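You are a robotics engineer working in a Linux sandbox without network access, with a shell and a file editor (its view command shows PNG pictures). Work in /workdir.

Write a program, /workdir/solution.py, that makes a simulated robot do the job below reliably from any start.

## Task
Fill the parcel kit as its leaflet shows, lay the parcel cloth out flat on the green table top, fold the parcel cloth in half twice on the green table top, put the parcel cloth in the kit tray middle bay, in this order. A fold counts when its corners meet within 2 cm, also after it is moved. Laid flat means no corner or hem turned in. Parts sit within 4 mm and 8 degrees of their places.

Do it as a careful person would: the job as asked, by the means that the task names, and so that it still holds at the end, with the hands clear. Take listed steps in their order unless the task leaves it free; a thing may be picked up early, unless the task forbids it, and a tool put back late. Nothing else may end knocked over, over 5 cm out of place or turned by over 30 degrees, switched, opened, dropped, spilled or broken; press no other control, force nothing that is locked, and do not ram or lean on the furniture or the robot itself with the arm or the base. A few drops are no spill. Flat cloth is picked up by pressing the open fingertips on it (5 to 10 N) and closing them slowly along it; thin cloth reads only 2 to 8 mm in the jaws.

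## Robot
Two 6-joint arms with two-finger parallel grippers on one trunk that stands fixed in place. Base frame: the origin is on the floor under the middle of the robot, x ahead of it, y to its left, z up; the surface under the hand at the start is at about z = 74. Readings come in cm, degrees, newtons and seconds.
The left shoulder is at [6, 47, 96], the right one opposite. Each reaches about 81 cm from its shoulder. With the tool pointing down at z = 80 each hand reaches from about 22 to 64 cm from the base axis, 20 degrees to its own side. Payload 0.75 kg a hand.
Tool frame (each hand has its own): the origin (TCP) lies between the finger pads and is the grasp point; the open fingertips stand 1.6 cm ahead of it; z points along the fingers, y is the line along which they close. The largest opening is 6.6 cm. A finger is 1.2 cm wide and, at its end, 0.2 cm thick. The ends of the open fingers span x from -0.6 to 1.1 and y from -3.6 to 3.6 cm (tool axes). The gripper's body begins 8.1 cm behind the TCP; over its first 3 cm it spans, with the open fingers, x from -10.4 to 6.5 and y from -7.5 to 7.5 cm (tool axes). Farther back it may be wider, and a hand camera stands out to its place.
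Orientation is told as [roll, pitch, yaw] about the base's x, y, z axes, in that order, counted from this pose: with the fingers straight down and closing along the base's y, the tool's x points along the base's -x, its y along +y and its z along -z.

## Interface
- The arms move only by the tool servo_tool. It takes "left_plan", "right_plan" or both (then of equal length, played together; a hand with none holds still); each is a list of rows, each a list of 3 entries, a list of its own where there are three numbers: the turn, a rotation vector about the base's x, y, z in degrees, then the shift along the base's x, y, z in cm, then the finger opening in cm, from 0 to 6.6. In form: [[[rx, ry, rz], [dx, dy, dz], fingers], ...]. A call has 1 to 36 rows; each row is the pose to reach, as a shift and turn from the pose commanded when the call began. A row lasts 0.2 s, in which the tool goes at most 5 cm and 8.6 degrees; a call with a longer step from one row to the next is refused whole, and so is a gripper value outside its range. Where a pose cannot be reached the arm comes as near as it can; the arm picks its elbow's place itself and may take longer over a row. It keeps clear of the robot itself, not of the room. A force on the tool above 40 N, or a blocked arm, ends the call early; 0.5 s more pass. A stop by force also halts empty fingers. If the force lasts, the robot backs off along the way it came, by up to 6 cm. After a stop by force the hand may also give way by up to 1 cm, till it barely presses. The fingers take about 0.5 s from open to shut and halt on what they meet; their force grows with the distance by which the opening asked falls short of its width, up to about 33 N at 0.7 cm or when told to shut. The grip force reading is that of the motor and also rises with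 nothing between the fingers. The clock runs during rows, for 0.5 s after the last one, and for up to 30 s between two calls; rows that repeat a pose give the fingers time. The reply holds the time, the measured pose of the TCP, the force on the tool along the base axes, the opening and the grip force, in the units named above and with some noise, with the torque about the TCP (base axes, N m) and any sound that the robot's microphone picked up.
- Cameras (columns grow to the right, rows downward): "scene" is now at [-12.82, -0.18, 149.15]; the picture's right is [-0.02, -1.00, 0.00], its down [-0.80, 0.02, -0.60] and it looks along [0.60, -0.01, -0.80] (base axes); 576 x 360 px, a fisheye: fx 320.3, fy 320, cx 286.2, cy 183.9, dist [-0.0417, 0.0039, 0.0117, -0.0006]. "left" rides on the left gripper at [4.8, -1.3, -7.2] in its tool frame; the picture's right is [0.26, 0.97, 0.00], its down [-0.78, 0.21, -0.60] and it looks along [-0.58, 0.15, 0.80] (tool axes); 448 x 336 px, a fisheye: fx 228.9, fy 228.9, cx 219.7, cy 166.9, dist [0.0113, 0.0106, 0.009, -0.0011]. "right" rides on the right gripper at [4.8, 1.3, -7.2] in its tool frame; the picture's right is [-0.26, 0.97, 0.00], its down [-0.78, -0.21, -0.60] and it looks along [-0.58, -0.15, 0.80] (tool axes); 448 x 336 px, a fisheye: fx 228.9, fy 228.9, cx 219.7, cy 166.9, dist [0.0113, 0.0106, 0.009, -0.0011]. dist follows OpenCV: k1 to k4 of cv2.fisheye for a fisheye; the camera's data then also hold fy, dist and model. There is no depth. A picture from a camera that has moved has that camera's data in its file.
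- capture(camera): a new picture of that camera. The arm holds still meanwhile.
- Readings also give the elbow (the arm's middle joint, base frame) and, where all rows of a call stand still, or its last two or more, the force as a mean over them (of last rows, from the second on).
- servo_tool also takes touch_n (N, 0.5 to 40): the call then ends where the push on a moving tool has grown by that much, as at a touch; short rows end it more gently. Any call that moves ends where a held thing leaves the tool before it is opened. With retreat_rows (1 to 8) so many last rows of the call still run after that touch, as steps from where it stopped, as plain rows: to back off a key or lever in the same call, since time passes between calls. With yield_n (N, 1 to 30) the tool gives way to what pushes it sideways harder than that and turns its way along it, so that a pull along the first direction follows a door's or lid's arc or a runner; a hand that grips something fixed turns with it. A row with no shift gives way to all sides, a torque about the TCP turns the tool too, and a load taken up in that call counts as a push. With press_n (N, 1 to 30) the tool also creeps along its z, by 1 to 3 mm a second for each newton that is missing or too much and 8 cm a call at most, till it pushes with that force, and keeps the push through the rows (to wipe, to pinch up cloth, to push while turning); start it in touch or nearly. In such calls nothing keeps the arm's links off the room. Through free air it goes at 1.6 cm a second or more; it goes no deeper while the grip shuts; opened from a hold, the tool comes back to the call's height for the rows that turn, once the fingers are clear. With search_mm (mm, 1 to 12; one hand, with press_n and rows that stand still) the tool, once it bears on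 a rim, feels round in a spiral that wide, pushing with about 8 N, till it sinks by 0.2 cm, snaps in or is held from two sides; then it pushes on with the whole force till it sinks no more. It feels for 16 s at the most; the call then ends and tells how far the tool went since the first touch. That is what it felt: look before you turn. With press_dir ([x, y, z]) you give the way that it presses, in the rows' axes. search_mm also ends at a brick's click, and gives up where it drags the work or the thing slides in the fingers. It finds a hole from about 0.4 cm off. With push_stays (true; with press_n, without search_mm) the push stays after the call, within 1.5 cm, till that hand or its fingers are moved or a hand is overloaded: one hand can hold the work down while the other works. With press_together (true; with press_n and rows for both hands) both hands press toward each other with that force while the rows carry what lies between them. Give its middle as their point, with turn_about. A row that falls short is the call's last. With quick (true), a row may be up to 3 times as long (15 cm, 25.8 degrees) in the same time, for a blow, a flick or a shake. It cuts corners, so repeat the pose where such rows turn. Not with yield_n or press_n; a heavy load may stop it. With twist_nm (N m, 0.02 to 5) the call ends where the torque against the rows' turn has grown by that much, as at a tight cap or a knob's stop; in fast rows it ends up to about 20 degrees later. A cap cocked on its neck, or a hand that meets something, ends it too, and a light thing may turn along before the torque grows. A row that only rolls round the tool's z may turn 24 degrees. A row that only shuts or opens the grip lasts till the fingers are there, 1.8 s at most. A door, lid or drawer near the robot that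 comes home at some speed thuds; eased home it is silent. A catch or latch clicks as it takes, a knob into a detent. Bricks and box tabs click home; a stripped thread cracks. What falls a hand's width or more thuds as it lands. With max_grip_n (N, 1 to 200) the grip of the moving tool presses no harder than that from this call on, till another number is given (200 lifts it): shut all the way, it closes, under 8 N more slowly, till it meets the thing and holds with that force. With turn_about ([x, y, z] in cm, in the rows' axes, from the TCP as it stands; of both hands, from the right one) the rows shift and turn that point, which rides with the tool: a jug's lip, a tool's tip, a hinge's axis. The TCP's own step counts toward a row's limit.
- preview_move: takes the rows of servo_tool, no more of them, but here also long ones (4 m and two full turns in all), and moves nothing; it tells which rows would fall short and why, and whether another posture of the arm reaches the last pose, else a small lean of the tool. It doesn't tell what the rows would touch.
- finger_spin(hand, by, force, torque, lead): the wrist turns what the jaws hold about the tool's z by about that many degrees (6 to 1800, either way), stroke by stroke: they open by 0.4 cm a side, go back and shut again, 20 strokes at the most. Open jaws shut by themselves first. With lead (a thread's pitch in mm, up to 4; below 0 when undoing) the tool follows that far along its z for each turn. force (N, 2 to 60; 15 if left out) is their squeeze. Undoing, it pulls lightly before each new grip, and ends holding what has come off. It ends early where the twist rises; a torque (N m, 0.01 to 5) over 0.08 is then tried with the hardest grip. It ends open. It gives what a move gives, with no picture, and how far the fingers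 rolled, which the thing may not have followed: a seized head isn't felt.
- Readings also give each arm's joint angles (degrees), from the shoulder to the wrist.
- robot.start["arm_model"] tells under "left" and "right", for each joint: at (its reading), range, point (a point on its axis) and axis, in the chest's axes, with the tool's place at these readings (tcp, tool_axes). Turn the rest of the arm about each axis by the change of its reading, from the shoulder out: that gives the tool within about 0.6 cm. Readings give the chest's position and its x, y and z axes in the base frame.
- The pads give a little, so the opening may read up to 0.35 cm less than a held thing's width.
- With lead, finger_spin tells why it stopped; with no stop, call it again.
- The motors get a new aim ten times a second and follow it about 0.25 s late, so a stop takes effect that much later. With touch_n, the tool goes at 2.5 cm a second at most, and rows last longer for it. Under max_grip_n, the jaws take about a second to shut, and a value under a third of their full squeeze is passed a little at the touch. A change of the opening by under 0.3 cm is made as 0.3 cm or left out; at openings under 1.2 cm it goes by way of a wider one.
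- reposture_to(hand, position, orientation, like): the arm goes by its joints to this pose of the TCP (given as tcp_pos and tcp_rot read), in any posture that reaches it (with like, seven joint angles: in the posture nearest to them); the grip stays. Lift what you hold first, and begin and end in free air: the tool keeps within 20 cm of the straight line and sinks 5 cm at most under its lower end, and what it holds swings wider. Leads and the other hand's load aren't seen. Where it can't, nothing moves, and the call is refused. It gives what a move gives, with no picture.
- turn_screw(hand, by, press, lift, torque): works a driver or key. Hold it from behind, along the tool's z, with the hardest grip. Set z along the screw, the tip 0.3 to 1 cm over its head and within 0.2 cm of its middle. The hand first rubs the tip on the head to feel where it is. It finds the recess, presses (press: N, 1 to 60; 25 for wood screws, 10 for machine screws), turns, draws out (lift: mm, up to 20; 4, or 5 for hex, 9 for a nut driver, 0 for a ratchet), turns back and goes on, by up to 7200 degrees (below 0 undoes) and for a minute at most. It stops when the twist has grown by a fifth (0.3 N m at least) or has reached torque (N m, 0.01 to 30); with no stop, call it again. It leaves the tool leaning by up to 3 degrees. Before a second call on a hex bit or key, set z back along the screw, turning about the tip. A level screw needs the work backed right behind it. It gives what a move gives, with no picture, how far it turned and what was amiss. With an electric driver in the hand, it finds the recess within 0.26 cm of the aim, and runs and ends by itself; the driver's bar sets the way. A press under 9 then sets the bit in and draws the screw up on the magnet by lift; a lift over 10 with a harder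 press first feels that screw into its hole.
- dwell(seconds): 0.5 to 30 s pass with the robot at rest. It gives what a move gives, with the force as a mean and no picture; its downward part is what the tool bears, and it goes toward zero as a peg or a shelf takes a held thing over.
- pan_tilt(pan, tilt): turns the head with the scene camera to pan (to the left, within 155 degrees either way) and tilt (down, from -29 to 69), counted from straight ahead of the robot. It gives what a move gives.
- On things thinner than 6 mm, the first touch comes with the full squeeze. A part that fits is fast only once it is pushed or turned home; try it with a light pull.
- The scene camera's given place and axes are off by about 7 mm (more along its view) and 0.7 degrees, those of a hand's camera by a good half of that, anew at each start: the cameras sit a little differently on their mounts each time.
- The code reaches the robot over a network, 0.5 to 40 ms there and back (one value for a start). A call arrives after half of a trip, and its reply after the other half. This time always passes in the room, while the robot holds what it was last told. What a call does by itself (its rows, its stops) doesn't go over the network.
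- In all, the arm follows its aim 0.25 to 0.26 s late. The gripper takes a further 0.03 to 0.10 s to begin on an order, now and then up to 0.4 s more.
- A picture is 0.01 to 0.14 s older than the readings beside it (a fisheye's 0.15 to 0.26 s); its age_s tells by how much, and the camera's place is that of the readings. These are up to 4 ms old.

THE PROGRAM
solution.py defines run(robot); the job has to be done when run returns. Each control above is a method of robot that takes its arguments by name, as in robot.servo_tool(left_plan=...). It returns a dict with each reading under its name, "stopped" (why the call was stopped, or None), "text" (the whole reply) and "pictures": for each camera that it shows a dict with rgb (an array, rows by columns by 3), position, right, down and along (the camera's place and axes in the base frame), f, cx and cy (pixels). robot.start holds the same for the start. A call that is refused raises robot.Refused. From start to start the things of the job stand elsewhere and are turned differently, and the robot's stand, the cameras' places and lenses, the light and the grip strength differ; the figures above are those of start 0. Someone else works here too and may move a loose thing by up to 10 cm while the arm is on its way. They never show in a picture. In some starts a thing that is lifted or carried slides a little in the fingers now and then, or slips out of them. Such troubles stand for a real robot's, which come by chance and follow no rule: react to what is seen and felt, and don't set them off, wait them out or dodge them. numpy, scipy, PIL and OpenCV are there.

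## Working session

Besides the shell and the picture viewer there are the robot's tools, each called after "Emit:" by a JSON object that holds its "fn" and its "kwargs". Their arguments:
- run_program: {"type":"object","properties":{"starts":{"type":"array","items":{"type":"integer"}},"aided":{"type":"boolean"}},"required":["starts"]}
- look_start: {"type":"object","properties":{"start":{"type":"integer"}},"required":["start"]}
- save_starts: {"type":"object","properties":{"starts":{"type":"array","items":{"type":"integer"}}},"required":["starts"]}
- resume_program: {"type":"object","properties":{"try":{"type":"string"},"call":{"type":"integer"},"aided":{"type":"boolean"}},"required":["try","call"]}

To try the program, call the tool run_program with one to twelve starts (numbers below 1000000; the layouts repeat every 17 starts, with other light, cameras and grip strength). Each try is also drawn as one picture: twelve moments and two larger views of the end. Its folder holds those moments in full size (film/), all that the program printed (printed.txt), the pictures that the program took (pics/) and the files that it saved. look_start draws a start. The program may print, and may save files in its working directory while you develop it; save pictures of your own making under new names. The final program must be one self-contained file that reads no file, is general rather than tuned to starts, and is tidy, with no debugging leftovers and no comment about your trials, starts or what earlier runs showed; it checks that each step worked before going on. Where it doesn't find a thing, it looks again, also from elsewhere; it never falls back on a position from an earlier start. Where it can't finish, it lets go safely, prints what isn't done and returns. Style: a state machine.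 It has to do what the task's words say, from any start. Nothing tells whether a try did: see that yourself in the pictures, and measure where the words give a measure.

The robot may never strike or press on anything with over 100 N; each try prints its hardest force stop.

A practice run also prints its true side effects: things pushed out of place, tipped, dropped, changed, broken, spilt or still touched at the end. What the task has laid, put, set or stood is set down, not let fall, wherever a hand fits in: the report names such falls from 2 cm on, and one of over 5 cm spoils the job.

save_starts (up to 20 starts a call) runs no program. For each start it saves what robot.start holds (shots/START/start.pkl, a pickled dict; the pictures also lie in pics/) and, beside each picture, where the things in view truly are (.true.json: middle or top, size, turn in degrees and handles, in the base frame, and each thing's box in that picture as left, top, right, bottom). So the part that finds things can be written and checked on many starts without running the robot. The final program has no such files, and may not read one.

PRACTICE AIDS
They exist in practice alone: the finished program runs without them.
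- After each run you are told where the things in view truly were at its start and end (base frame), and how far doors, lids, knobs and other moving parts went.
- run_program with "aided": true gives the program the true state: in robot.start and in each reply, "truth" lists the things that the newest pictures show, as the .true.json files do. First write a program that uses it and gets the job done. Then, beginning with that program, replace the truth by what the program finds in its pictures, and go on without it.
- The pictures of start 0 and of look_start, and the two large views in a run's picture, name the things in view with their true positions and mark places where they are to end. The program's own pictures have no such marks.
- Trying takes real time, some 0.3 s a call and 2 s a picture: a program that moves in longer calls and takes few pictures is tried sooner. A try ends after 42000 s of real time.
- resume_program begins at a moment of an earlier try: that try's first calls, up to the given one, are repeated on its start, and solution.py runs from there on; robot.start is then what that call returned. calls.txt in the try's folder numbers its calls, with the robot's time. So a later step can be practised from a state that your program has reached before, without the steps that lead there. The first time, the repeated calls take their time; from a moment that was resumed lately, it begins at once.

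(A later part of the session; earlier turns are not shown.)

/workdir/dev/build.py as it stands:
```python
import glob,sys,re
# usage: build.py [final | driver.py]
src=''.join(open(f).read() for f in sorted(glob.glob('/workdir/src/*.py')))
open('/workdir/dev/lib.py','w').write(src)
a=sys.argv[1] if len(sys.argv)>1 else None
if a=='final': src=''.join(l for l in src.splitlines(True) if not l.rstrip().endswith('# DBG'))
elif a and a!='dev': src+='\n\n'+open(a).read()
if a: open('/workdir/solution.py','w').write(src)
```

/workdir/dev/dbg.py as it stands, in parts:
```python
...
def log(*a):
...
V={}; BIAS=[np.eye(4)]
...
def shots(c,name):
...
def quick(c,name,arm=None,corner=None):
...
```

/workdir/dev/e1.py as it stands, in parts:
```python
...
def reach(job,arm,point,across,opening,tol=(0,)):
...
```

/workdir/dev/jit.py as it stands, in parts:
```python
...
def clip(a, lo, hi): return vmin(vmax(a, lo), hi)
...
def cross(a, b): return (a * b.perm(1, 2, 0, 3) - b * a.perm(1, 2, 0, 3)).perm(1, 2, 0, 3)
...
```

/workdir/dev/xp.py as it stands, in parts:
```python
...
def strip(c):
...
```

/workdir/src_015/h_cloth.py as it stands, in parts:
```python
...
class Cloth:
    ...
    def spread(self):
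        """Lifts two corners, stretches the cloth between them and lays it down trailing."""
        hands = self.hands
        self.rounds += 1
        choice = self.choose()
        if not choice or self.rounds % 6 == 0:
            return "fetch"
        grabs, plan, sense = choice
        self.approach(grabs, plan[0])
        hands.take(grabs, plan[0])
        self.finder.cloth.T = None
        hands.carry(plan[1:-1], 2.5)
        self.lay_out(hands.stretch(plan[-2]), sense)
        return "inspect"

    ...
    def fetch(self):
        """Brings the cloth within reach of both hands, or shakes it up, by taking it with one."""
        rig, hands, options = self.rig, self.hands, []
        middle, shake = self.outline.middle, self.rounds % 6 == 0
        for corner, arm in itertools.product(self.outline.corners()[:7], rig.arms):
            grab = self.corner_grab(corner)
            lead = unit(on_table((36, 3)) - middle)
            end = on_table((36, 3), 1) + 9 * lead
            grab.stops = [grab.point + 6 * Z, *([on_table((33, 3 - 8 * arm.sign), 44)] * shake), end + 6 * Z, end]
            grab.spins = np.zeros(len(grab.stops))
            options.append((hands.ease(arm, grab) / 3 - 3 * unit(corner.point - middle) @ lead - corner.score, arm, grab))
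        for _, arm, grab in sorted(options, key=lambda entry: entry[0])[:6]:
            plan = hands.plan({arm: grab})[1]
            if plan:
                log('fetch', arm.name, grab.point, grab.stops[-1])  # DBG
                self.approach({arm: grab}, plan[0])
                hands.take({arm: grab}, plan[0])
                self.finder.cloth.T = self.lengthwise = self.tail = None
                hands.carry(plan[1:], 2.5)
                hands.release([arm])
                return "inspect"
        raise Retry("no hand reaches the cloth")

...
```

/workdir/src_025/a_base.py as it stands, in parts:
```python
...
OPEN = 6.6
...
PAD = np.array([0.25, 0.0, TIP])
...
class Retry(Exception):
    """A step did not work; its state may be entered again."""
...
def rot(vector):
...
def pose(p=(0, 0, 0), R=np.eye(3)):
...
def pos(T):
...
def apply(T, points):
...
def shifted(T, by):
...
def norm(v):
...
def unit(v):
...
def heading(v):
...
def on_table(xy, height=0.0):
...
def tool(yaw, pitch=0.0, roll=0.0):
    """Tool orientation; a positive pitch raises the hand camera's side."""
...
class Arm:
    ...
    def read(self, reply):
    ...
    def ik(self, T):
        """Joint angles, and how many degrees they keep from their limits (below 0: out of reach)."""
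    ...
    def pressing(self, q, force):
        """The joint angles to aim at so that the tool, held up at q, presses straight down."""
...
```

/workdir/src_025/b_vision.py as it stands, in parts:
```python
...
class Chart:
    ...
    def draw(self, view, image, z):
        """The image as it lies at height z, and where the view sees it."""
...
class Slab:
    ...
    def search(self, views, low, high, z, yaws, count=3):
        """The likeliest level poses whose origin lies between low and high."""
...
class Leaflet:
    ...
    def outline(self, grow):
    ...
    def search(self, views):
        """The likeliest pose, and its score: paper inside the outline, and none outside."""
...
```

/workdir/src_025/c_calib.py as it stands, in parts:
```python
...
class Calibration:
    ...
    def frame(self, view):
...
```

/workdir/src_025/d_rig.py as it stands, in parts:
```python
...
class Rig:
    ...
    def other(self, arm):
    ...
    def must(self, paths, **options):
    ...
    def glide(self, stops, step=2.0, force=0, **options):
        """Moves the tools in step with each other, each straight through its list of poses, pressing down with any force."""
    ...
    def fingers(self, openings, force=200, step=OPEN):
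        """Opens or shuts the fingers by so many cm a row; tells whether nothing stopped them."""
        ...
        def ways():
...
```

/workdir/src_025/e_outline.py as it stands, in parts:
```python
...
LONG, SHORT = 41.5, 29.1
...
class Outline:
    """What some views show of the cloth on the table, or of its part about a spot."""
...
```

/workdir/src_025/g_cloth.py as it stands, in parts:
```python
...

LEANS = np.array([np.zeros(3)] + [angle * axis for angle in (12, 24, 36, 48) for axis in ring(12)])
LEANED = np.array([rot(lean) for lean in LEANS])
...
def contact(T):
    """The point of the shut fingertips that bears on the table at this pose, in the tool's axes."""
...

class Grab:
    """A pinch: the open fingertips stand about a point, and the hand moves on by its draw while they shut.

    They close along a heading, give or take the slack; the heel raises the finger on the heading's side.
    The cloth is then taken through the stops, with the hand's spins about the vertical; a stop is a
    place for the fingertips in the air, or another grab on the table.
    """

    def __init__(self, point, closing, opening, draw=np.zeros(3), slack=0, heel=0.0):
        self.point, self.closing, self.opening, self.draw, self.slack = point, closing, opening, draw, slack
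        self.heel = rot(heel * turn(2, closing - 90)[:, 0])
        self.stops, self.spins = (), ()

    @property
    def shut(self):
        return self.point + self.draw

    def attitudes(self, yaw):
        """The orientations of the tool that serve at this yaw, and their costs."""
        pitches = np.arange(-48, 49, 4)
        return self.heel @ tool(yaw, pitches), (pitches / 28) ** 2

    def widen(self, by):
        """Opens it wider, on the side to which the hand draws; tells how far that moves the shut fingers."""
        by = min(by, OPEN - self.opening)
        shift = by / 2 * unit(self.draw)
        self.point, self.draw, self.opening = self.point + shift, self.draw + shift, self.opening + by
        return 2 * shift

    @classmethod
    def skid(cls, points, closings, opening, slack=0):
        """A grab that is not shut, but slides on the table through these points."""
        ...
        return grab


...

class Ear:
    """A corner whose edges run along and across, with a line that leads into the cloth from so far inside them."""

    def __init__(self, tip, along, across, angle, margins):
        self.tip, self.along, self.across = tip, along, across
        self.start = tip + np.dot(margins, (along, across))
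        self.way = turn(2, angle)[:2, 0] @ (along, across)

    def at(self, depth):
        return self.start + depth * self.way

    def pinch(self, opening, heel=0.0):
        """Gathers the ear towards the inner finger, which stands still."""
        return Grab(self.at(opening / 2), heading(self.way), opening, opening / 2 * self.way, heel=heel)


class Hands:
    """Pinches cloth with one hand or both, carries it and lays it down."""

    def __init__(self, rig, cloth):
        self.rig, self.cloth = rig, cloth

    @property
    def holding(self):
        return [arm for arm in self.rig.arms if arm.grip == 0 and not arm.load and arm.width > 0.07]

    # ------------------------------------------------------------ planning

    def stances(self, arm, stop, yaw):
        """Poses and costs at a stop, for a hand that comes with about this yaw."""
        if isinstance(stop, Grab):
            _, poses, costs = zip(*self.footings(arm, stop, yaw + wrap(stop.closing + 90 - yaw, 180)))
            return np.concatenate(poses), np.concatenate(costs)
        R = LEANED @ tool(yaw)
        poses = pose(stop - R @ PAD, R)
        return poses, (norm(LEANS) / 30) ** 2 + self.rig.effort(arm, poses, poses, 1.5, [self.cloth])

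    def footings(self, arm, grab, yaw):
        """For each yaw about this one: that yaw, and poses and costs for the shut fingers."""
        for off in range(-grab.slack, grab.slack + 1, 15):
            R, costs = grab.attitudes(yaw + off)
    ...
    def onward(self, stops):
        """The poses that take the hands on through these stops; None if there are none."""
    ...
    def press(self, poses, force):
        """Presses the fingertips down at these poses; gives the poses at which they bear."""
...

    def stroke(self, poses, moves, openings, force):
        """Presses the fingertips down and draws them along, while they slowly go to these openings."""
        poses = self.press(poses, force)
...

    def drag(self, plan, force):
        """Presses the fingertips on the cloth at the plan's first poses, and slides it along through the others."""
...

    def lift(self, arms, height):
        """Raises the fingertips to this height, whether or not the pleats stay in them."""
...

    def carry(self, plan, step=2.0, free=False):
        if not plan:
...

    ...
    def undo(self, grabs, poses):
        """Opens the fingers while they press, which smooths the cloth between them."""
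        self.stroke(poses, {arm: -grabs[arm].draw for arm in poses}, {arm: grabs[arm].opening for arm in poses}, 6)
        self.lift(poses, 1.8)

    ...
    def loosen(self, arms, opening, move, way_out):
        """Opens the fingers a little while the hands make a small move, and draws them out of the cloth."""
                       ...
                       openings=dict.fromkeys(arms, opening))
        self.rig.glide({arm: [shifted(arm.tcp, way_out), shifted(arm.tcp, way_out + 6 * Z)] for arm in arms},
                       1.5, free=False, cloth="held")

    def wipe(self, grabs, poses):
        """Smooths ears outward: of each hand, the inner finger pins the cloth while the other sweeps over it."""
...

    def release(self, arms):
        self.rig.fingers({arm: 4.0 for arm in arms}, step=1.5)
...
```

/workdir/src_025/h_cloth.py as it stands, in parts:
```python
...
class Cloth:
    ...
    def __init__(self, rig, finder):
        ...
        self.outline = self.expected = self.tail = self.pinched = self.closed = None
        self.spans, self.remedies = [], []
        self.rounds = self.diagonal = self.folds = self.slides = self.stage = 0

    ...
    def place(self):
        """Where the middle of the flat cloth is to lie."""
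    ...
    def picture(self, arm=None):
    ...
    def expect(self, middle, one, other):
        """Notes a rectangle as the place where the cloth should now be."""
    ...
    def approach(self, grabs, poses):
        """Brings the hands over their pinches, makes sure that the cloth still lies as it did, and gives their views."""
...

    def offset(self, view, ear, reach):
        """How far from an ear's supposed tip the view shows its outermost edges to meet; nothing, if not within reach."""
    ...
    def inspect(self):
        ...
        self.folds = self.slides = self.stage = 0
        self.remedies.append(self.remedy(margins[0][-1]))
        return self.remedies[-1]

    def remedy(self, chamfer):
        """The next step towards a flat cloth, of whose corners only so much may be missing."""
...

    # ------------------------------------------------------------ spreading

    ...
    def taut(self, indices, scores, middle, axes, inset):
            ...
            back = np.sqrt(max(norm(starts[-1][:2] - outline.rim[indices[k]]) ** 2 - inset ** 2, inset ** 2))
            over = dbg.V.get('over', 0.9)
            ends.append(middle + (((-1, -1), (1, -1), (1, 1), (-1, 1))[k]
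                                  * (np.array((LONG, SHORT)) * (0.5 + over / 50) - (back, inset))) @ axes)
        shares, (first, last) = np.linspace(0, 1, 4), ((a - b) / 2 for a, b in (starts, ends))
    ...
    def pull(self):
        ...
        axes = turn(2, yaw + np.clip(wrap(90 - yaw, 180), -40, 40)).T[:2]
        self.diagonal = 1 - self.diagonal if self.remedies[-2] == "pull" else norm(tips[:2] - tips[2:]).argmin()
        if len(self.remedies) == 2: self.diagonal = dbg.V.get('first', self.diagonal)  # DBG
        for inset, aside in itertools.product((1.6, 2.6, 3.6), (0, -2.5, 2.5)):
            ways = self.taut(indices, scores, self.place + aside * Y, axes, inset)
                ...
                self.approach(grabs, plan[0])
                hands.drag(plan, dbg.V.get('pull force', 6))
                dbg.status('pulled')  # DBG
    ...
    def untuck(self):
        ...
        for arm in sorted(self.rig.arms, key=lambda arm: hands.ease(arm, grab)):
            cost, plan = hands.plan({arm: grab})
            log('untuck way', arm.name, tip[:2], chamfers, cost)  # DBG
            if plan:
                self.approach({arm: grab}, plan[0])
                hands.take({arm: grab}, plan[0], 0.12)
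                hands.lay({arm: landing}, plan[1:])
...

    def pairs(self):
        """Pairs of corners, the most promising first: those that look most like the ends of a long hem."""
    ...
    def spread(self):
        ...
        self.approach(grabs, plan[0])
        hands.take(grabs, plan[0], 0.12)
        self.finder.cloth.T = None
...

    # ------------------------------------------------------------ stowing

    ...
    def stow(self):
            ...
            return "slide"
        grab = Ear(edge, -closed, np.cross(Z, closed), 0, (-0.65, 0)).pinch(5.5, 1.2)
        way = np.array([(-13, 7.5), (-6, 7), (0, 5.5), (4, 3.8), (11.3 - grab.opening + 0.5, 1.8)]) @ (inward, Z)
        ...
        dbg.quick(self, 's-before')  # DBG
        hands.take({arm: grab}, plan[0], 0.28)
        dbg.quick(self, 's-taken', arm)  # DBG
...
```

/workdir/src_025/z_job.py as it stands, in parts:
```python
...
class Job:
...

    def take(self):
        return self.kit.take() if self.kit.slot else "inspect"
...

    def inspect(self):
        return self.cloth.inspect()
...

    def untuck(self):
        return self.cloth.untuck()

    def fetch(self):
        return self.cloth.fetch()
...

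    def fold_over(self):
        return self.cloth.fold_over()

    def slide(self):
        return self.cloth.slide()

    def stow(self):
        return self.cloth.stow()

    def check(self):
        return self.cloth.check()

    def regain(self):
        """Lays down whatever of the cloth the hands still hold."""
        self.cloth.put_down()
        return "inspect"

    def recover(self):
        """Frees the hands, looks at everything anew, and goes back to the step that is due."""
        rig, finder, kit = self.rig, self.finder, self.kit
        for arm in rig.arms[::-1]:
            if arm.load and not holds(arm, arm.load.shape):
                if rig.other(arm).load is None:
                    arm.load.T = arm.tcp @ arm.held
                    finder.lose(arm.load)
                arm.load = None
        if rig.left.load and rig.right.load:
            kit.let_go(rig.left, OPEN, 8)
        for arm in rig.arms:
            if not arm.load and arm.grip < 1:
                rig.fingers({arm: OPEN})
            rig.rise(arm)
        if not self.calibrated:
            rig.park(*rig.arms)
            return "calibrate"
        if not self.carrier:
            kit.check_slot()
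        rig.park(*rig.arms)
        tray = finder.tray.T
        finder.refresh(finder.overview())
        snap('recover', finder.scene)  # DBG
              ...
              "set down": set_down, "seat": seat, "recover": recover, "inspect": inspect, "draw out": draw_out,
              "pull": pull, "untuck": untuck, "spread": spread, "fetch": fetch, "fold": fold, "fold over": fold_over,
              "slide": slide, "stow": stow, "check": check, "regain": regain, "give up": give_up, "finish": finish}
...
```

```bash
cd /workdir/runs/025_start105; cat printed.txt | cut -c1-200 | head -30; grep -n "STATE\|RETRY" log.txt | cut -c1-110 | tail -52
```

```text
seat: the black foam block is not seen in its place
seat: the black foam block is not where it was
seat: the black foam block is not where it was
seat: the black foam block is not where it was
Not done: the thread reel is not in its place; the gum bottle is not in its place; the gum bottle is not in its place; the candle is not in its place; the candle is not in its place; the wax stick is 
2:[0 0] STATE wake CHECKPOINT 0 35.27 -32.40 0.00
4:[3 9] STATE calibrate CHECKPOINT 3 23.71 -58.17 9.20
42:[35 74] STATE survey CHECKPOINT 35 23.42 -58.23 73.70
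56:[39 96] STATE take CHECKPOINT 39 23.49 -30.23 95.70
65:[46 111] STATE pass on CHECKPOINT 46 38.37 -58.37 111.40
71:[56 140] STATE seat CHECKPOINT 56 23.75 2.16 139.50
88:[73 170] RETRY the black foam block is not seen in its place
89:[73 170] STATE recover CHECKPOINT 73 23.60 -35.54 169.80
100:[80 182] STATE take CHECKPOINT 80 23.58 -58.16 182.20
108:[86 195] STATE pass on CHECKPOINT 86 33.05 -58.14 194.60
114:[96 221] STATE seat CHECKPOINT 96 23.65 2.17 221.30
131:[113 249] STATE take CHECKPOINT 113 23.50 -60.52 248.80
140:[120 264] STATE seat CHECKPOINT 120 23.47 6.39 263.50
151:[132 282] STATE take CHECKPOINT 132 23.45 -35.30 282.10
160:[139 299] STATE set down CHECKPOINT 139 50.48 -58.28 299.00
166:[145 311] STATE take CHECKPOINT 145 27.66 -58.30 311.40
174:[152 331] STATE seat CHECKPOINT 152 23.32 -10.11 330.60
179:[154 336] RETRY the black foam block is not where it was
180:[154 336] STATE recover CHECKPOINT 154 23.31 -35.68 335.80
183:[157 341] STATE set down CHECKPOINT 157 23.28 -58.32 341.10
189:[163 352] STATE take CHECKPOINT 163 23.24 -32.53 352.40
198:[169 360] STATE seat CHECKPOINT 169 23.22 -32.34 360.50
203:[171 364] RETRY the black foam block is not where it was
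204:[171 364] STATE recover CHECKPOINT 171 23.22 -35.66 364.20
207:[174 370] STATE set down CHECKPOINT 174 23.21 -58.34 369.50
213:[180 381] STATE take CHECKPOINT 180 23.20 -31.07 380.80
221:[186 389] STATE seat CHECKPOINT 186 23.19 -30.93 388.80
226:[188 392] RETRY the black foam block is not where it was
227:[188 392] STATE recover CHECKPOINT 188 23.19 -35.60 392.40
230:[191 398] STATE set down CHECKPOINT 191 23.19 -58.23 397.60
237:[197 409] STATE give up CHECKPOINT 197 23.19 -31.04 408.90
239:[197 409] STATE finish CHECKPOINT 197 23.19 -31.04 408.90
```

```bash
cd /workdir/runs; for s in 99 100 101 102 103 104 106 107 108 109 110; do echo "== $s"; grep -h "XP verdict 0\| shape " 025_start$s/log.txt | python3 -c "
import sys,re
sh=''
for l in sys.stdin:
    if ' shape ' in l:
        if not sh: sh=re.sub(r'\s+',' ',l.split('shape')[1]).strip()
        continue
    m=re.search(r'verdict 0 (.*?) \| worst (\S+).*open (\S+) \((.*)\)',l)
    last=m[4].split()[-1:] 
    if float(m[2])<8: print('  ',last,m[2],m[1][:30],'|',sh[:150])
    else: print('  ',last,m[2])
    sh=''
" | cut -c1-200 | tail -9; done
```

```text
== 99
   [] 18.0
   ['out'] 10.4
   ['pull'] 12.2
   ['pull'] 7.4 it measures 27.9 by 39.8 cm | [28.41 38.16 27.3 41.37] area 0.77 depths -1.12 5.26 chamfers [3.31 0.12 3.82 0.25] sure 1.00
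   ['pull'] 2.1 it measures 28.3 by 40.1 cm | [28.41 38.16 27.3 41.37] area 0.77 depths -1.12 5.26 chamfers [3.31 0.12 3.82 0.25] sure 1.00
   ['pull'] 0.6 None | [29. 40.82 28.54 40.38] area 0.97 depths -0.57 0.68 chamfers [-0.25 0.27 -0.03 -0.22] sure 1.00
== 100
   ['pull'] 18.7
   ['untuck'] 18.7
   ['pull'] 12.2
   ['pull'] 12.8
   ['pull'] 7.3 it measures 28.3 by 40.2 cm | [27.84 40.93 28.68 39.51] area 0.93 depths -0.49 1.61 chamfers [ 2.78 -0.01 0.16 -0.15] sure 1.00
   ['pull'] 9.9
   ['spread'] 1.4 it measures 29.2 by 40.4 cm | [29.95 39.19 28.51 41.67] area 0.97 depths -0.49 0.62 chamfers [ 1.13 0.76 -0.25 0.43] sure 1.00
   ['pull'] 1.6 it measures 28.5 by 40.3 cm | [29.89 40.64 27.02 39.9 ] area 0.95 depths -1.18 0.43 chamfers [ 0.55 0.62 -0.27 -0.77] sure 1.00
   ['pull'] 0.5 None | [29.25 41.26 28.93 41.17] area 1.00 depths -0.72 0.33 chamfers [ 0.19 0.48 0.05 -0.04] sure 1.00
== 101
   [] 15.8
   ['out'] 9.9
   ['pull'] 17.1
   ['pull'] 0.5 None | [29.64 41.46 28.68 41.02] area 1.00 depths -0.81 0.77 chamfers [ 0.43 0.22 0.11 -0.11] sure 1.00
== 102
   [] 18.3
   ['out'] 13.9
   ['pull'] 10.9
   ['pull'] 5.1 it measures 28.6 by 39.2 cm | [28.77 38.74 28.45 39.6 ] area 0.92 depths -1.04 3.06 chamfers [-0.09 0.33 2.35 -0.01] sure 1.00
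   ['pull'] 2.3 it measures 27.9 by 40.0 cm | [28.77 38.74 28.45 39.6 ] area 0.92 depths -1.04 3.06 chamfers [-0.09 0.33 2.35 -0.01] sure 1.00
   ['pull'] 0.6 None | [29.04 41.73 29.7 41.43] area 1.01 depths -0.42 0.34 chamfers [-0.26 0.16 0.24 0.5 ] sure 1.00
== 103
   [] 19.4
   ['out'] 8.8
   ['pull'] 6.1 it measures 28.6 by 38.7 cm | [29.34 39.77 27.78 37.67] area 0.85 depths -0.33 4.21 chamfers [0.14 0.07 3.94 2.51] sure 1.00
   ['pull'] 2.2 it measures 28.4 by 40.0 cm | [27.82 40.8 28.9 39.13] area 0.94 depths -1.50 0.69 chamfers [-1.4 0.33 1.48 -0.04] sure 1.00
   ['untuck'] 7.6 it measures 28.5 by 39.4 cm | [27.82 40.8 28.9 39.13] area 0.94 depths -1.50 0.69 chamfers [-1.4 0.33 1.48 -0.04] sure 1.00
   ['pull'] 0.6 None | [28.64 40.88 28.96 40.75] area 0.98 depths -0.60 0.44 chamfers [-0.3 0.11 0.1 0.1 ] sure 1.00
== 104
   [] 15.2
   ['out'] 7.3 it measures 27.3 by 38.5 cm | [29.93 38.26 24.58 38.72] area 0.70 depths -0.25 5.49 chamfers [1.17 0.78 6.32 2.89] sure 1.00
   ['pull'] 9.8
   ['pull'] 0.4 None | [29.79 41.37 29.25 41.73] area 1.02 depths -0.55 0.70 chamfers [-0.37 0.43 0.07 0.38] sure 1.00
== 106
   [] 16.0
   ['out'] 10.8
   ['pull'] 7.1 it measures 28.3 by 40.7 cm | [29.64 41.64 26.9 39.79] area 0.88 depths -0.21 4.25 chamfers [0.55 0.32 0.63 2.97] sure 1.00
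   ['pull'] 1.7 it measures 28.6 by 40.4 cm | [29.51 41.32 27.77 39.49] area 0.96 depths -1.42 0.50 chamfers [-0.08 0.69 0.08 -0.58] sure 1.00
   ['pull'] 0.6 None | [29.55 41.67 29.78 41.42] area 1.02 depths -0.22 0.44 chamfers [0.17 0.55 0.25 0.46] sure 1.00
== 107
   [] 16.5
   ['out'] 9.0
   ['pull'] 10.0
   ['pull'] 10.0
   ['pull'] 10.0
   ['pull'] 3.9 it measures 28.5 by 38.7 cm | [29.48 41.74 28.03 40.04] area 0.89 depths -0.15 4.98 chamfers [0.24 0.12 0.6 4.52] sure 0.92
   ['spread'] 1.0 None | [28.84 40.23 28.21 37.11] area 0.83 depths -0.73 4.48 chamfers [-0.65 0.42 1.03 1.43] sure 0.95
== 108
   [] 19.2
   ['out'] 8.5
   ['pull'] 6.0 it measures 28.0 by 38.5 cm | [29.8 37.43 26.22 39.62] area 0.85 depths -0.53 3.25 chamfers [0.48 0.07 1.45 3.14] sure 1.00
   ['pull'] 3.5 it measures 28.1 by 39.4 cm | [28.43 41.14 27.71 37.56] area 0.88 depths -1.25 4.02 chamfers [-1.04 0.41 0.29 -0.28] sure 1.00
   ['pull'] 0.8 None | [28.88 41.7 29.36 41.1 ] area 1.00 depths -0.40 0.52 chamfers [-0.19 0.09 0.46 0.08] sure 1.00
== 109
   [] 16.9
   ['out'] 9.5
   ['pull'] 14.5
   ['pull'] 3.5 it measures 28.2 by 38.5 cm | [29.7 36.44 26.79 40.47] area 0.89 depths -0.38 0.89 chamfers [ 0.46 -0.02 1.54 0.61] sure 1.00
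   ['pull'] 1.6 it measures 28.3 by 40.3 cm | [29.7 36.44 26.79 40.47] area 0.89 depths -0.38 0.89 chamfers [ 0.46 -0.02 1.54 0.61] sure 1.00
   ['pull'] 0.4 None | [29.46 41.4 29.98 41.41] area 1.02 depths -0.20 0.32 chamfers [-0.1 0.31 0.15 0.47] sure 1.00
== 110
   ['spread'] 14.4
   ['pull'] 18.0
   ['pull'] 14.0
   ['pull'] 10.9
   ['pull'] 6.2 it measures 27.3 by 39.8 cm | [28.27 39.89 29.11 40.2 ] area 0.83 depths -0.53 5.00 chamfers [ 0.3 7.17 3.36 -0.34] sure 1.00
   ['spread'] 9.2
   ['spread'] 8.5
   ['spread'] 9.8
   ['pull'] 7.7 it measures 35.0 by 28.4 cm | [36.17 29.65 33.93 27.19] area 0.74 depths -0.80 3.28 chamfers [3.22 3.02 0.7 2.75] sure 0.85
```

```bash
cd /workdir
python3 - <<'E'
import re
p='/workdir/src/g_cloth.py'; s=open(p).read()
a=s.index('class Grab:'); b=s.index('    @classmethod\n    def skid')
s=s[:a]+'''class Grab:
    """A pinch: the open fingertips stand about a point, and close along a heading, give or take the slack.

    The cloth is then taken through the stops, with the hand's spins about the vertical; a stop is a
    place for the fingertips in the air, or another grab on the table.
    """

    def __init__(self, point, closing, opening, slack=0):
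        self.point, self.closing, self.opening, self.slack = point, closing, opening, slack
        self.draw, self.stops, self.spins = np.zeros(3), (), ()
        self.widths = (0.12, OPEN)

    def attitudes(self, yaw):
        """The orientations of the tool that serve at this yaw, and their costs."""
        pitches = np.arange(-48, 49, 4)
        return tool(yaw, pitches), (pitches / 28) ** 2

    def shutting(self, T, share):
        """The tool's pose when the fingers have shut by this share, if it stood at T with them open."""
        return T

    def opening_out(self, T, share):
        """The tool's pose when the fingers have opened by this share, if it stood at T with them shut."""
        return shifted(T, -0.9 * share * self.draw)

    def vary(self, width):
        """Changes the grab after it has ended at a wrong width; tells how far that moves the shut fingers."""
        self.opening = min(self.opening + 0.4, OPEN)
        return np.zeros(3)

'''+s[b:]
a=s.index('class Ear:'); b=s.index('class Hands:')
s=s[:a]+'''class Ear:
    """A corner whose edges run along and across."""

    def __init__(self, tip, along, across):
        self.tip, self.axes = tip, np.array([along, across])


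class Shove(Grab):
    """A pinch at an edge: the outer finger sets out so far inside an ear's edges, and shoves it to the inner one.

    That one stands still, higher by the thickness of the cloth under it; the hand moves on by its draw.
    """

    def __init__(self, ear, margins, opening, thickness, widths=(0.12, OPEN)):
        self.along, self.across = ear.axes
        super().__init__(ear.tip + margins @ ear.axes + opening / 2 * self.along, heading(self.along), opening)
        self.draw, self.thickness, self.widths = opening / 2 * self.along, thickness, widths

    def heel(self, slope):
        return rot(np.degrees(slope) * np.cross(self.along, Z))

    def attitudes(self, yaw):
        R, costs = super().attitudes(yaw)
        return self.heel(self.thickness / self.opening) @ R, costs

    def fingertip(self, T, opening):
        """Where the outer fingertip bears; for an opening below zero, the inner one."""
        return apply(T, contact(T) - opening / 2 * np.sign(T[:3, 1] @ self.along) * Y)

    def rocked(self, T, opening, slope, place):
        """The pose that is steeper than T by this slope, and has that fingertip at this place."""
        return pose(place, self.heel(slope)) @ shifted(T, -self.fingertip(T, opening))

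    def shutting(self, T, share):
        opening = max(self.opening * (1 - share), 2 * self.thickness)
        slope = min(self.thickness * np.interp(share, (0, 0.6), (0.9, 1.35)) / opening, 0.24)
        return self.rocked(T, opening, slope - self.thickness / self.opening,
                           self.fingertip(T, self.opening) + (self.opening - opening) * self.along)

    def vary(self, width):
        wider, shift = (-0.5, -0.5 * self.along) if width > self.widths[1] else (0.3, 0.6 * self.across)
        self.opening = min(self.opening + wider, OPEN)
        self.draw = self.opening / 2 * self.along
        return shift


'''+s[b:]
a=s.index('    def stroke('); b=s.index('    def drag(')
s=s[:a]+'''    def stroke(self, poses, ways, openings, force):
        """Presses the fingertips down and takes them along their ways, while they slowly go to these openings."""
        poses = self.press(poses, force)
        rows = int(max(abs(openings[arm] - arm.width) for arm in poses) / 0.35) + 1
        paths = {arm: np.array([arm.pressing(arm.ik(ways[arm](T, share))[0], force)
                                for share in np.linspace(0, 1, rows + 1)[1:]]) for arm, T in poses.items()}
        self.rig.must(paths, free=False, openings=openings, cloth="pressed", max_grip_n=200)
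        log('stroked', [(pos(a.tcp) - pos(ways[a](T, 1)), a.force, a.width) for a, T in poses.items()])  # DBG

    def level(self, shoves, poses):
        """Feels for the table with the outer fingers and for the cloth with the inner ones; gives the poses at which both bear."""
        felt = {arm: [] for arm in poses}
        for side in (1, -1):
            openings = {arm: side * arm.width for arm in poses}
            self.press({arm: shoves[arm].rocked(T, openings[arm], 0.09 * side, shoves[arm].fingertip(T, openings[arm]))
                        for arm, T in poses.items()}, 5)
            for arm, T in poses.items():
                felt[arm].append((shoves[arm].fingertip(arm.tcp, openings[arm]) - shoves[arm].fingertip(T, openings[arm]))[2])
        log('level', [(a.name, shoves[a].thickness, 'table', felt[a][0], 'rise', shoves[a].thickness + felt[a][1] - felt[a][0]) for a in poses])  # DBG
        return {arm: shoves[arm].rocked(poses[arm], arm.width, np.clip(inner - outer, -0.25, 0.25) / arm.width,
                                        shoves[arm].fingertip(poses[arm], arm.width) + outer * Z)
                for arm, (outer, inner) in felt.items()}

'''+s[b:]
a=s.index('    def take('); b=s.index('    def carry(')
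s=s[:a]+'''    def take(self, grabs, poses):
        """Pinches until each hand holds cloth as thick as its grab is to catch."""
        for attempt in range(4):
            starts = {arm: shifted(T, -grabs[arm].draw) for arm, T in poses.items()}
            self.rig.glide({arm: [shifted(T, Z)] for arm, T in starts.items()})
            if all(isinstance(grab, Shove) for grab in grabs.values()):
                starts = self.level(grabs, starts)
            self.stroke(starts, {arm: grabs[arm].shutting for arm in poses}, dict.fromkeys(poses, 0), 9 + attempt)
            self.lift(poses, 2.0)
            log('lifted', attempt, [(a.name, grabs[a].opening, a.width) for a in poses]); dbg.shots(self, 'pinched')  # DBG
            poses = {arm: T for arm, T in poses.items() if arm.width < 0.07
                     or attempt < 2 and not grabs[arm].widths[0] <= arm.width <= grabs[arm].widths[1]}
            if not poses:
                return
            widths = {arm: arm.width for arm in poses}
            if any(grabs[arm].draw.any() for arm in poses):
                self.undo(grabs, poses)
            poses = {arm: shifted(T, grabs[arm].vary(widths[arm])) for arm, T in poses.items()}
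            self.rig.fingers({arm: grabs[arm].opening for arm in poses})
        raise Retry("a pinch caught no cloth")

'''+s[b:]
s=s.replace('''        self.stroke(poses, {arm: -grabs[arm].draw for arm in poses}, {arm: grabs[arm].opening for arm in poses}, 6)''',
'''        self.stroke(poses, {arm: grabs[arm].opening_out for arm in poses}, {arm: grabs[arm].opening for arm in poses}, 6)''')
s=s.replace('''        self.rig.glide({arm: [shifted(arm.tcp, way_out), shifted(arm.tcp, way_out + 6 * Z)] for arm in arms},
                       1.5, free=False, cloth="held")''',
'''        self.rig.glide({arm: [shifted(arm.tcp, way_out + onward) for onward in (0, 6 * Z + 2 * unit(arm.shoulder - pos(arm.tcp)))]
                        for arm in arms}, 1.2, free=False, cloth="held")''')
a=s.index('    def wipe('); b=s.index('    def release(')
s=s[:a]+'''    def wipe(self, arm, shove, T):
        """Smooths an ear outward: the inner finger pins the cloth while the other sweeps over it."""
        self.rig.glide({arm: [shifted(T, 3.5 * Z)]}, 1.5, openings={arm: 0.9})
        self.stroke({arm: T}, {arm: shove.opening_out}, {arm: OPEN}, 5)
        self.lift([arm], 8)

'''+s[b:]
s=s.replace("LEANS = np.array(","PLY = 0.1\nLEANS = np.array(",1)
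open(p,'w').write(s)

p='/workdir/src/h_cloth.py'; s=open(p).read()
s=s.replace("self.spans, self.remedies = [], []","self.spans, self.remedies, self.areas = [], [], []")
a=s.index('    def offset('); b=s.index('    def inspect(')
s=s[:a]+'''    def locate(self, ear, reach, views):
        """Moves an ear's tip to where the first view that shows them has its outermost edges meet, if that is within reach."""
        for view in views:
            try:
                now = Outline([view], self.finder.front, ear.tip)
            except Retry:
                continue
            rim = (on_table(now.rim) - ear.tip) @ ear.axes.T
            near = rim[now.sure & (norm(rim - rim[rim.sum(1).argmin()]) < 4.5)]
            if len(near) > 20 and np.ptp(near, axis=0).min() > 1.5:
                tip = np.percentile(near, 10, axis=0)
                log('locate', view.arm and view.arm.name, ear.tip[:2], tip, len(near), norm(near - tip).min(), (ear.tip + tip @ ear.axes)[:2])  # DBG
                if norm(tip) < reach and norm(near - tip).min() < 1.8:
                    ear.tip = ear.tip + tip @ ear.axes
                    return tip @ ear.axes
        log('locate: not found', ear.tip[:2])  # DBG
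        return np.zeros(3)

'''+s[b:]
s=s.replace("self.remedies.append(self.remedy(margins[0][-1]))","self.remedies.append(self.remedy())")
a=s.index('    def remedy('); b=s.index('    # ------------------------------------------------------------ spreading')
s=s[:a]+'''    def remedy(self):
        """The next step towards a flat cloth: its diagonals are pulled for as long as that gains something."""
        self.areas.append(self.outline.area / LONG / SHORT)
        if not self.remedies:
            return "draw out"
        pulls = len(list(itertools.takewhile(lambda step: step == "pull", self.remedies[::-1])))
        gaining = pulls < 4 or pulls < 7 and self.areas[-1] > max(self.areas[-4:-2], default=0) + 0.02
        log('frame', self.outline.frame(), self.areas[-1])  # DBG
        return "pull" if gaining and self.areas[-1] > 0.45 and self.outline.frame()[0] < 10 else "spread"

'''+s[b:]
s=s.replace("            over = dbg.V.get('over', 0.9)\n","").replace("(0.5 + over / 50)","0.518")
s=s.replace("dbg.V.get('pull force', 6)","6")
s=s.replace('''self.diagonal = 1 - self.diagonal if self.remedies[-2] == "pull" else norm(tips[:2] - tips[2:]).argmin()
        if len(self.remedies) == 2: self.diagonal = dbg.V.get('first', self.diagonal)  # DBG
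''','''self.diagonal = {"draw out": 0, "pull": 1 - self.diagonal}.get(self.remedies[-2], norm(tips[:2] - tips[2:]).argmin())
''')
a=s.index('    def untuck('); b=s.index('    def pairs(')
s=s[:a]+s[b:]
s=s.replace("hands.take(grabs, plan[0], 0.12)","hands.take(grabs, plan[0])").replace("hands.take({arm: grab}, plan[0], 0.12)","hands.take({arm: grab}, plan[0])")
a=s.index('    def fold_over('); b=s.index('    # ------------------------------------------------------------ stowing')
s=s[:a]+'''    def fold_over(self):
        """Lifts the strip's right end with both hands, draws its left end near, and turns the one over onto the other."""
        rig, hands, quad = self.rig, self.hands, self.outline.quad()
        start, end = (row[np.argsort(row[:, 0])] for row in np.split(quad[np.argsort(quad[:, 1])], 2))
        along = unit(end[1] - start[1])
        across = np.cross(along, Z)
        ears = {rig.left: Ear(start[0], along, across), rig.right: Ear(start[1], along, -across)}
        grabs = {rig.left: Shove(ears[rig.left], (-0.6, 2.2), 4.7, 2 * PLY, (0.29, 0.62)),
                 rig.right: Shove(ears[rig.right], (-0.6, 1.4), 4.7, 2 * PLY)}
        arc = np.array([(-22.5, 22), (-18.5, 19), (-9, 13), (-3, 5.5), (0, 1.5)]) @ (along, Z)
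        for y in max(5, self.wall + 24.5) + np.array([0, 1.5, -1.5]):
            move = (y - start[0, 1] - 4.1) * along
            way = np.vstack([3 * along + 6 * Z, move + arc])
            for grab in grabs.values():
                grab.stops, grab.spins = grab.point + grab.draw + way, np.zeros(len(way))
            cost, plan = hands.plan(grabs)
            log('fold over way', start[:, :2].round(1).tolist(), y, cost, plan and list(plan[0].values()))  # DBG
            if plan:
                break
        else:
            print("the hands do not reach the end of the folded cloth")
            self.folds = 0
            return "spread"
        views = self.approach(grabs, plan[0])
        poses = {arm: shifted(T, self.locate(ears[arm], 2.5, [views[arm]])) for arm, T in plan[0].items()}
        dbg.quick(self, 'before')  # DBG
        hands.take(grabs, poses)
        dbg.quick(self, 'taken', rig.left)  # DBG
        self.finder.cloth.T = None
        pads = {arm: on_table(apply(arm.tcp, PAD)) for arm in grabs}
        tail = Ear(start[0] + move + 6 * along, -along, across)
        length = (pads[rig.left] - ears[rig.left].tip) @ along

        def onto_tail(stops):
            shift = tail.tip - ears[rig.left].tip + 0.15 * across - 2 * length * along
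            return hands.onward({arm: pad + shift + stops for arm, pad in pads.items()})

        hands.carry(hands.onward({arm: pad + way[:2] for arm, pad in pads.items()}) or plan[1:3], 2.2)
        self.locate(tail, 7, (self.picture(arm) for arm in (None, rig.left)))
        dbg.quick(self, 'drawn', None, tail.tip); log('ear', length, pads[rig.left] - ears[rig.left].tip)  # DBG
        hands.carry(onto_tail(arc[1:-1] + 1.15 * along) or plan[3:-1], 2.2)
        self.locate(tail, 4, [self.picture(rig.left)])
        dbg.quick(self, 'aim', None, tail.tip)  # DBG
        hands.carry(onto_tail(np.outer((3, 1.5), Z)) or plan[-1:], 1.0)
        self.expect(tail.tip - LONG / 4 * along + SHORT / 4 * across, LONG / 2 * along, SHORT / 2 * across)
        self.folds, self.closed = 2, -along
        hands.loosen(grabs, 2.4, 1.2 * along, along + 3 * Z)
        dbg.quick(self, 'folded', rig.left)  # DBG
        rig.slide(rig.right, shifted(rig.right.tcp, 4 * Z - 14 * Y))
        for margin in (norm(start[1] - start[0]) - 1.9, 1.9):
            shove = Shove(Ear(tail.tip + 4 * PLY * Z, -along, across), (-0.35, margin), OPEN, -0.23)
            plan = hands.onward({rig.left: [shove]})
            log('wipe', margin, plan and list(plan[0].values()))  # DBG
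            if plan:
                hands.wipe(rig.left, shove, plan[0][rig.left])
                dbg.quick(self, 'wiped')  # DBG
        return "inspect"

'''+s[b:]
a=s.index("        grab = Ear(edge, -closed"); b=s.index("        cost, plan = hands.plan({arm: grab})\n        log('stow way'")
s=s[:a]+'''        depth = 4.85
        depth = dbg.V.get('depth', depth)  # DBG
        grab = Shove(Ear(edge, -closed, np.cross(Z, closed)), (-0.9, 0), depth + 0.9, 4 * PLY, (0.55, OPEN))
        way = np.array([(-13, 9), (-7, 10.5), (-1, 9.5), (4, 5), (11.15 - depth, 1.8)]) @ (inward, Z)
        grab.stops = np.vstack([grab.point + grab.draw + 1.5 * inward + 6 * Z, centre + way])
        grab.spins = swivel * np.r_[0, np.ones(len(way))]
'''+s[b:]
s=s.replace("hands.take({arm: grab}, plan[0], 0.28)","hands.take({arm: grab}, plan[0])")
open(p,'w').write(s)
p='/workdir/src/z_job.py'; s=open(p).read()
s=s.replace('''    def untuck(self):
        return self.cloth.untuck()

''','').replace('"untuck": untuck, ','')
open(p,'w').write(s)
E
grep -n "\.shut\b\|untuck\|\.pinch(\|offset(" src/*.py; cat dev/t59.py; cat dev/ck.py
```

```text
# the cloth states on the kinematic stand-in with a drawn cloth
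exec(open('/workdir/dev/t22.py').read().split('for s in eval')[0])
pw=lambda a:(a[1],a[2],a[3],a[5],a[6] and [tilts(p) for p in a[6]])
for s in eval(sys.argv[1]):
    job=fake.make(G,s); R=job.rig.robot; c=job.cloth; print('==',s,'front',job.finder.front,'board %.1f wall %.1f leaflet end'%(c.board,c.wall),apply(job.finder.leaflet.T,[[0,-21,0]])[0,:2],'place',c.place[:2],flush=True)
    c.hands.stretch=lambda p:36.8
    if 'heap' in sys.argv:
        t=next(t for t in R.truth if t['name']=='parcel cloth'); P=np.array(t['corners']+t['own_corners'])[:,:2]; R.poly=cv2.convexHull(np.float32(P))[:,0]
        step(job,'inspect'); print(step(job,'draw out'),got('draw way',lambda a:round(a[3],1))); w=[a for a in L if a[0]=='draw way'][-1]; L.clear()
        a,b=on_table(np.array(w[2])); R.poly=np.array([a+(-2.5,2.5,0),b+(-1.5,-2,0),b+(27,2,0),b+(24,16,0),a+(19,-6,0),a+(11,0,0),a+(3,4,0)])
        print(' ',step(job,'inspect'),step(job,'pull'),got('pull way',pw)); L.clear()
        F=rect(c.place,SHORT*X,LONG*Y); R.poly=F+[(0,0,0),(1,2,0),(0,0,0),(3,-4,0)]
        print(' ',step(job,'inspect'),step(job,'pull'),got('pull way',pw)); L.clear()
    F=rect(c.place,SHORT*X,LONG*Y); c.remedies=['draw out','pull','pull']
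    if 'untuck' in sys.argv:
        for k in range(4):
            d=2.0+s%2; R.poly=np.array([*F[:k],F[k]+1.41*d*unit(F[k-1]-F[k]),F[k]+1.41*d*unit(F[k-3]-F[k]),*F[k+1:]]); c.remedies=['draw out','pull','pull']; c.expect(c.place,X*SHORT,Y*LONG)
            print('  ',step(job,'inspect')[:15],step(job,'untuck'),got('untuck way',lambda a:(a[1][0],a[4])),end=''); L.clear()
        print()
    if 'fold' in sys.argv:
        R.poly=F; c.expect(c.place,X*SHORT,Y*LONG)
        print(' ',step(job,'inspect'),step(job,'fold'),got('fold way',lambda a:(a[2],a[3])),end=' '); t=[a[2] for a in L if a[0]=='fold way'][-1]; L.clear()
        R.poly=rect(on_table(t)+(SHORT/4-.4)*X,15*X,42.3*Y); step(job,'inspect')
        print(step(job,'fold over'),got('fold over way',lambda a:(a[2],a[3],tilts(a[4]))),got('wipe',lambda a:(a[1],tilts(a[2]),a[3]))); L.clear()
        if c.folds!=2: continue
        R.poly=rect(on_table(c.expected.mean(0)),15.6*np.cross(Z,c.closed),21*c.closed); step(job,'inspect')
        print('   ',step(job,'stow')[:12],step(job,'slide'),got('slide way',lambda a:(a[1],a[4],a[6])),got('dragged',lambda a:round(a[1][0][2])),end=' '); L.clear()
        if not c.slides: print(); continue
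        R.poly=rect(on_table(c.expected.mean(0)),15.6*np.cross(Z,c.closed),21*c.closed); step(job,'inspect')
        print(step(job,'stow'),got('packet',lambda a:a[1:]),got('stow way',lambda a:(a[2],tilts(a[3]))),step(job,'check')[:12]); L.clear()
# load a checkpoint offline: job=load('009_start15',36)
import sys,pickle,json,glob,time; sys.path.insert(0,'/workdir/dev')
import dbg; dbg.QUIET[0]=True
import lib; from lib import *
from PIL import Image
from cam import mont
class R:
    class Refused(Exception): pass
def load(run,n):
    fs=sorted(glob.glob(f'/workdir/runs/{run}/keep/ck*.pkl')); f=[f for f in fs if int(f[-8:-4])<=n][-1]
    return dbg.restore(f,R(),vars(lib))[0]
def shot(job,run,name):
    """the program's picture pics/NAME as a view"""
    p=json.load(open(f'/workdir/runs/{run}/pics/{name}.json')); p['rgb']=np.array(Image.open(f'/workdir/runs/{run}/pics/{name}.png').convert('RGB')); return p
def view_at(run,n,width=6.6,job=None):
    d=f'/workdir/runs/{run}'; caps=[int(l.split()[0]) for l in open(d+'/calls.txt') if ' capture' in l]
    pics=[f.split('/')[-1][:-4] for f in sorted(glob.glob(d+'/pics/*.png')) if '/000_' not in f]
    job=job or load(run,n-1); name=pics[caps.index(n)]; p=shot(job,run,name)
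    if 'scene' in name: return job,View(p,job.rig.calibration.scene if job.rig.calibration else camera_pose(p),job.rig.reference)
    a=getattr(job.rig,name[4:]); m0=job.rig.calibration.mounts[job.rig.arms.index(a)]
    st=pickle.load(open(f'/workdir/shots/{int(run.split("start")[1])}/start.pkl','rb')); a0=Arm(a.name,st)
    off=pos(camera_pose(st['pictures'][a.name]))-pos(a0.fk(a0.q)@m0)
    a.q=a.ik(shifted(camera_pose(p),-off)@inv(m0))[0]
    v=View(p,a.tcp@a.mount,job.rig.reference); v.arm=a; v.hide_fingers(a.tcp,width); return job,v
```

```bash
cd /workdir; python3 dev/build.py dev; cd dev; cat vw.py | head -20; cat t22.py | head -30; time python3 t59.py "[0,3,7,12]" fold 2>&1 | cut -c1-420
```

```text
# load kept views
import sys,pickle,glob; sys.path.insert(0,'/workdir/dev')
import dbg; dbg.QUIET[0]=True
import lib; from lib import *
from PIL import Image
def vload(f):
    d=pickle.load(open(f,'rb')); v=View.__new__(View); v.rgb,v.lens,v.frame,v.hidden,v.reference=[d[k] for k in ('rgb','lens','frame','hidden','reference')]; v.floor=0; v.maps=None; v.arm=None; v.d=d; v.n=int(f.split('view')[-1][:4]); v.name=f.split('/')[-1][9:-4]
    t=next((t for t in d['truth'] if t['name']=='parcel cloth'),None); v.t=t; v.own=apply(d['bias'],np.array(t['own_corners'])) if t and 'own_corners' in t else None
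    return v
def views(run,pat='*'): return [vload(f) for f in sorted(glob.glob(f'/workdir/runs/{run}/keep/view{pat}.pkl'))]
# the cloth states on the kinematic stand-in with a drawn cloth
import sys,time,os; sys.path.insert(0,'/workdir/dev')
import fake,dbg
G={'__name__':'x'}; exec(compile(open('/workdir/solution.py').read(),'/workdir/solution.py','exec'),G); globals().update({k:v for k,v in G.items() if k[0]!='_'})
dbg.ECHO[0]=False; dbg.QUIET[0]=True; L=[]
G['log']=lambda *a: L.append(a)
def tilts(Ts): return [round(float(np.degrees(np.arccos(-T[2,2])))) for T in Ts or []]
def rect(m,a,b): return np.array([m+s*a/2+t*b/2 for s,t in ((1,1),(1,-1),(-1,-1),(-1,1))])
def step(job,st):
    t0,r0=time.process_time(),job.rig.robot.t
    try: n=job.STATES[st](job)
    except Retry as e: n='RETRY '+str(e)
    return '%s>%s %.0fcpu %.0fs'%(st,n,time.process_time()-t0,job.rig.robot.t-r0)
def got(k,f): 
    r=[f(a) for a in L if a[0]==k]; return dbg.fmt(r)
for s in eval(sys.argv[1]):
    job=fake.make(G,s); R=job.rig.robot; c=job.cloth; print('==',s,'front',job.finder.front,'board %.1f wall %.1f'%(c.board,c.wall),flush=True)
    c.hands.stretch=lambda p:[37,25,41.5,18][s%4] if 'spans' in sys.argv else 36.8
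    c.left_behind=lambda *a: False
    f=job.finder.front; least=f+(1.3 if f<20 else 2.5); near=np.clip(c.board-SHORT-4.4,least,max(23,least))
    if 'heap' in sys.argv:
        t=next(t for t in R.truth if t['name']=='parcel cloth'); P=np.array(t['corners']+t['own_corners'])[:,:2]; R.poly=cv2.convexHull(np.float32(P))[:,0]
        step(job,'inspect'); print(step(job,'spread'),got('lay',lambda a:(a[1:8],tilts(a[8])))); L.clear()
    Rz=turn(2,float(s%5-2)*1.5); R.poly=rect(on_table((near+SHORT/2,9.3)),Rz@X*SHORT,Rz@Y*LONG); c.expect(R.poly.mean(0),X*SHORT,Y*LONG); c.tail=X; c.pinched=R.poly; c.spans=[36]
    if 'again' in sys.argv:
        c.pinched=R.poly[2:]; step(job,'inspect'); print(step(job,'spread'),got('lay',lambda a:(a[1:8],tilts(a[8])))); L.clear()
    if 'smooth' in sys.argv:
        print(step(job,'inspect'),step(job,'smooth'),got('smooth',lambda a:(a[1][0],a[2][0],np.round(a[3],1)))); L.clear()
    if 'fold' in sys.argv:
        c.smoothed=True; step(job,'inspect'); print(' ',step(job,'fold'),got('fold way',lambda a:(a[2],a[3])),end=' '); t=[a[2] for a in L if a[0]=='fold way'][-1]; L.clear()
== 0 front 17.9 board 52.2 wall -17.4 leaflet end [52.37 13.9 ] place [34.79  9.3 ]
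  inspect>fold 2cpu 9s fold>inspect 1cpu 28s (([29.5 13.5] 1.46)) Traceback (most recent call last):
  File "/workdir/dev/t59.py", line 24, in <module>
    print(step(job,'fold over'),got('fold over way',lambda a:(a[2],a[3],tilts(a[4]))),got('wipe',lambda a:(a[1],tilts(a[2]),a[3]))); L.clear()
                                                                                      ~~~^^^^^^^^^^^^^^^^^^^^^^^^^^^^^^^^^^^^^^^^^
  File "<string>", line 15, in got
  File "/workdir/dev/t59.py", line 24, in <lambda>
    print(step(job,'fold over'),got('fold over way',lambda a:(a[2],a[3],tilts(a[4]))),got('wipe',lambda a:(a[1],tilts(a[2]),a[3]))); L.clear()
                                                                                                                            ~^^^
IndexError: tuple index out of range
real	0m6.357s
user	0m7.445s
sys	0m0.324s
```

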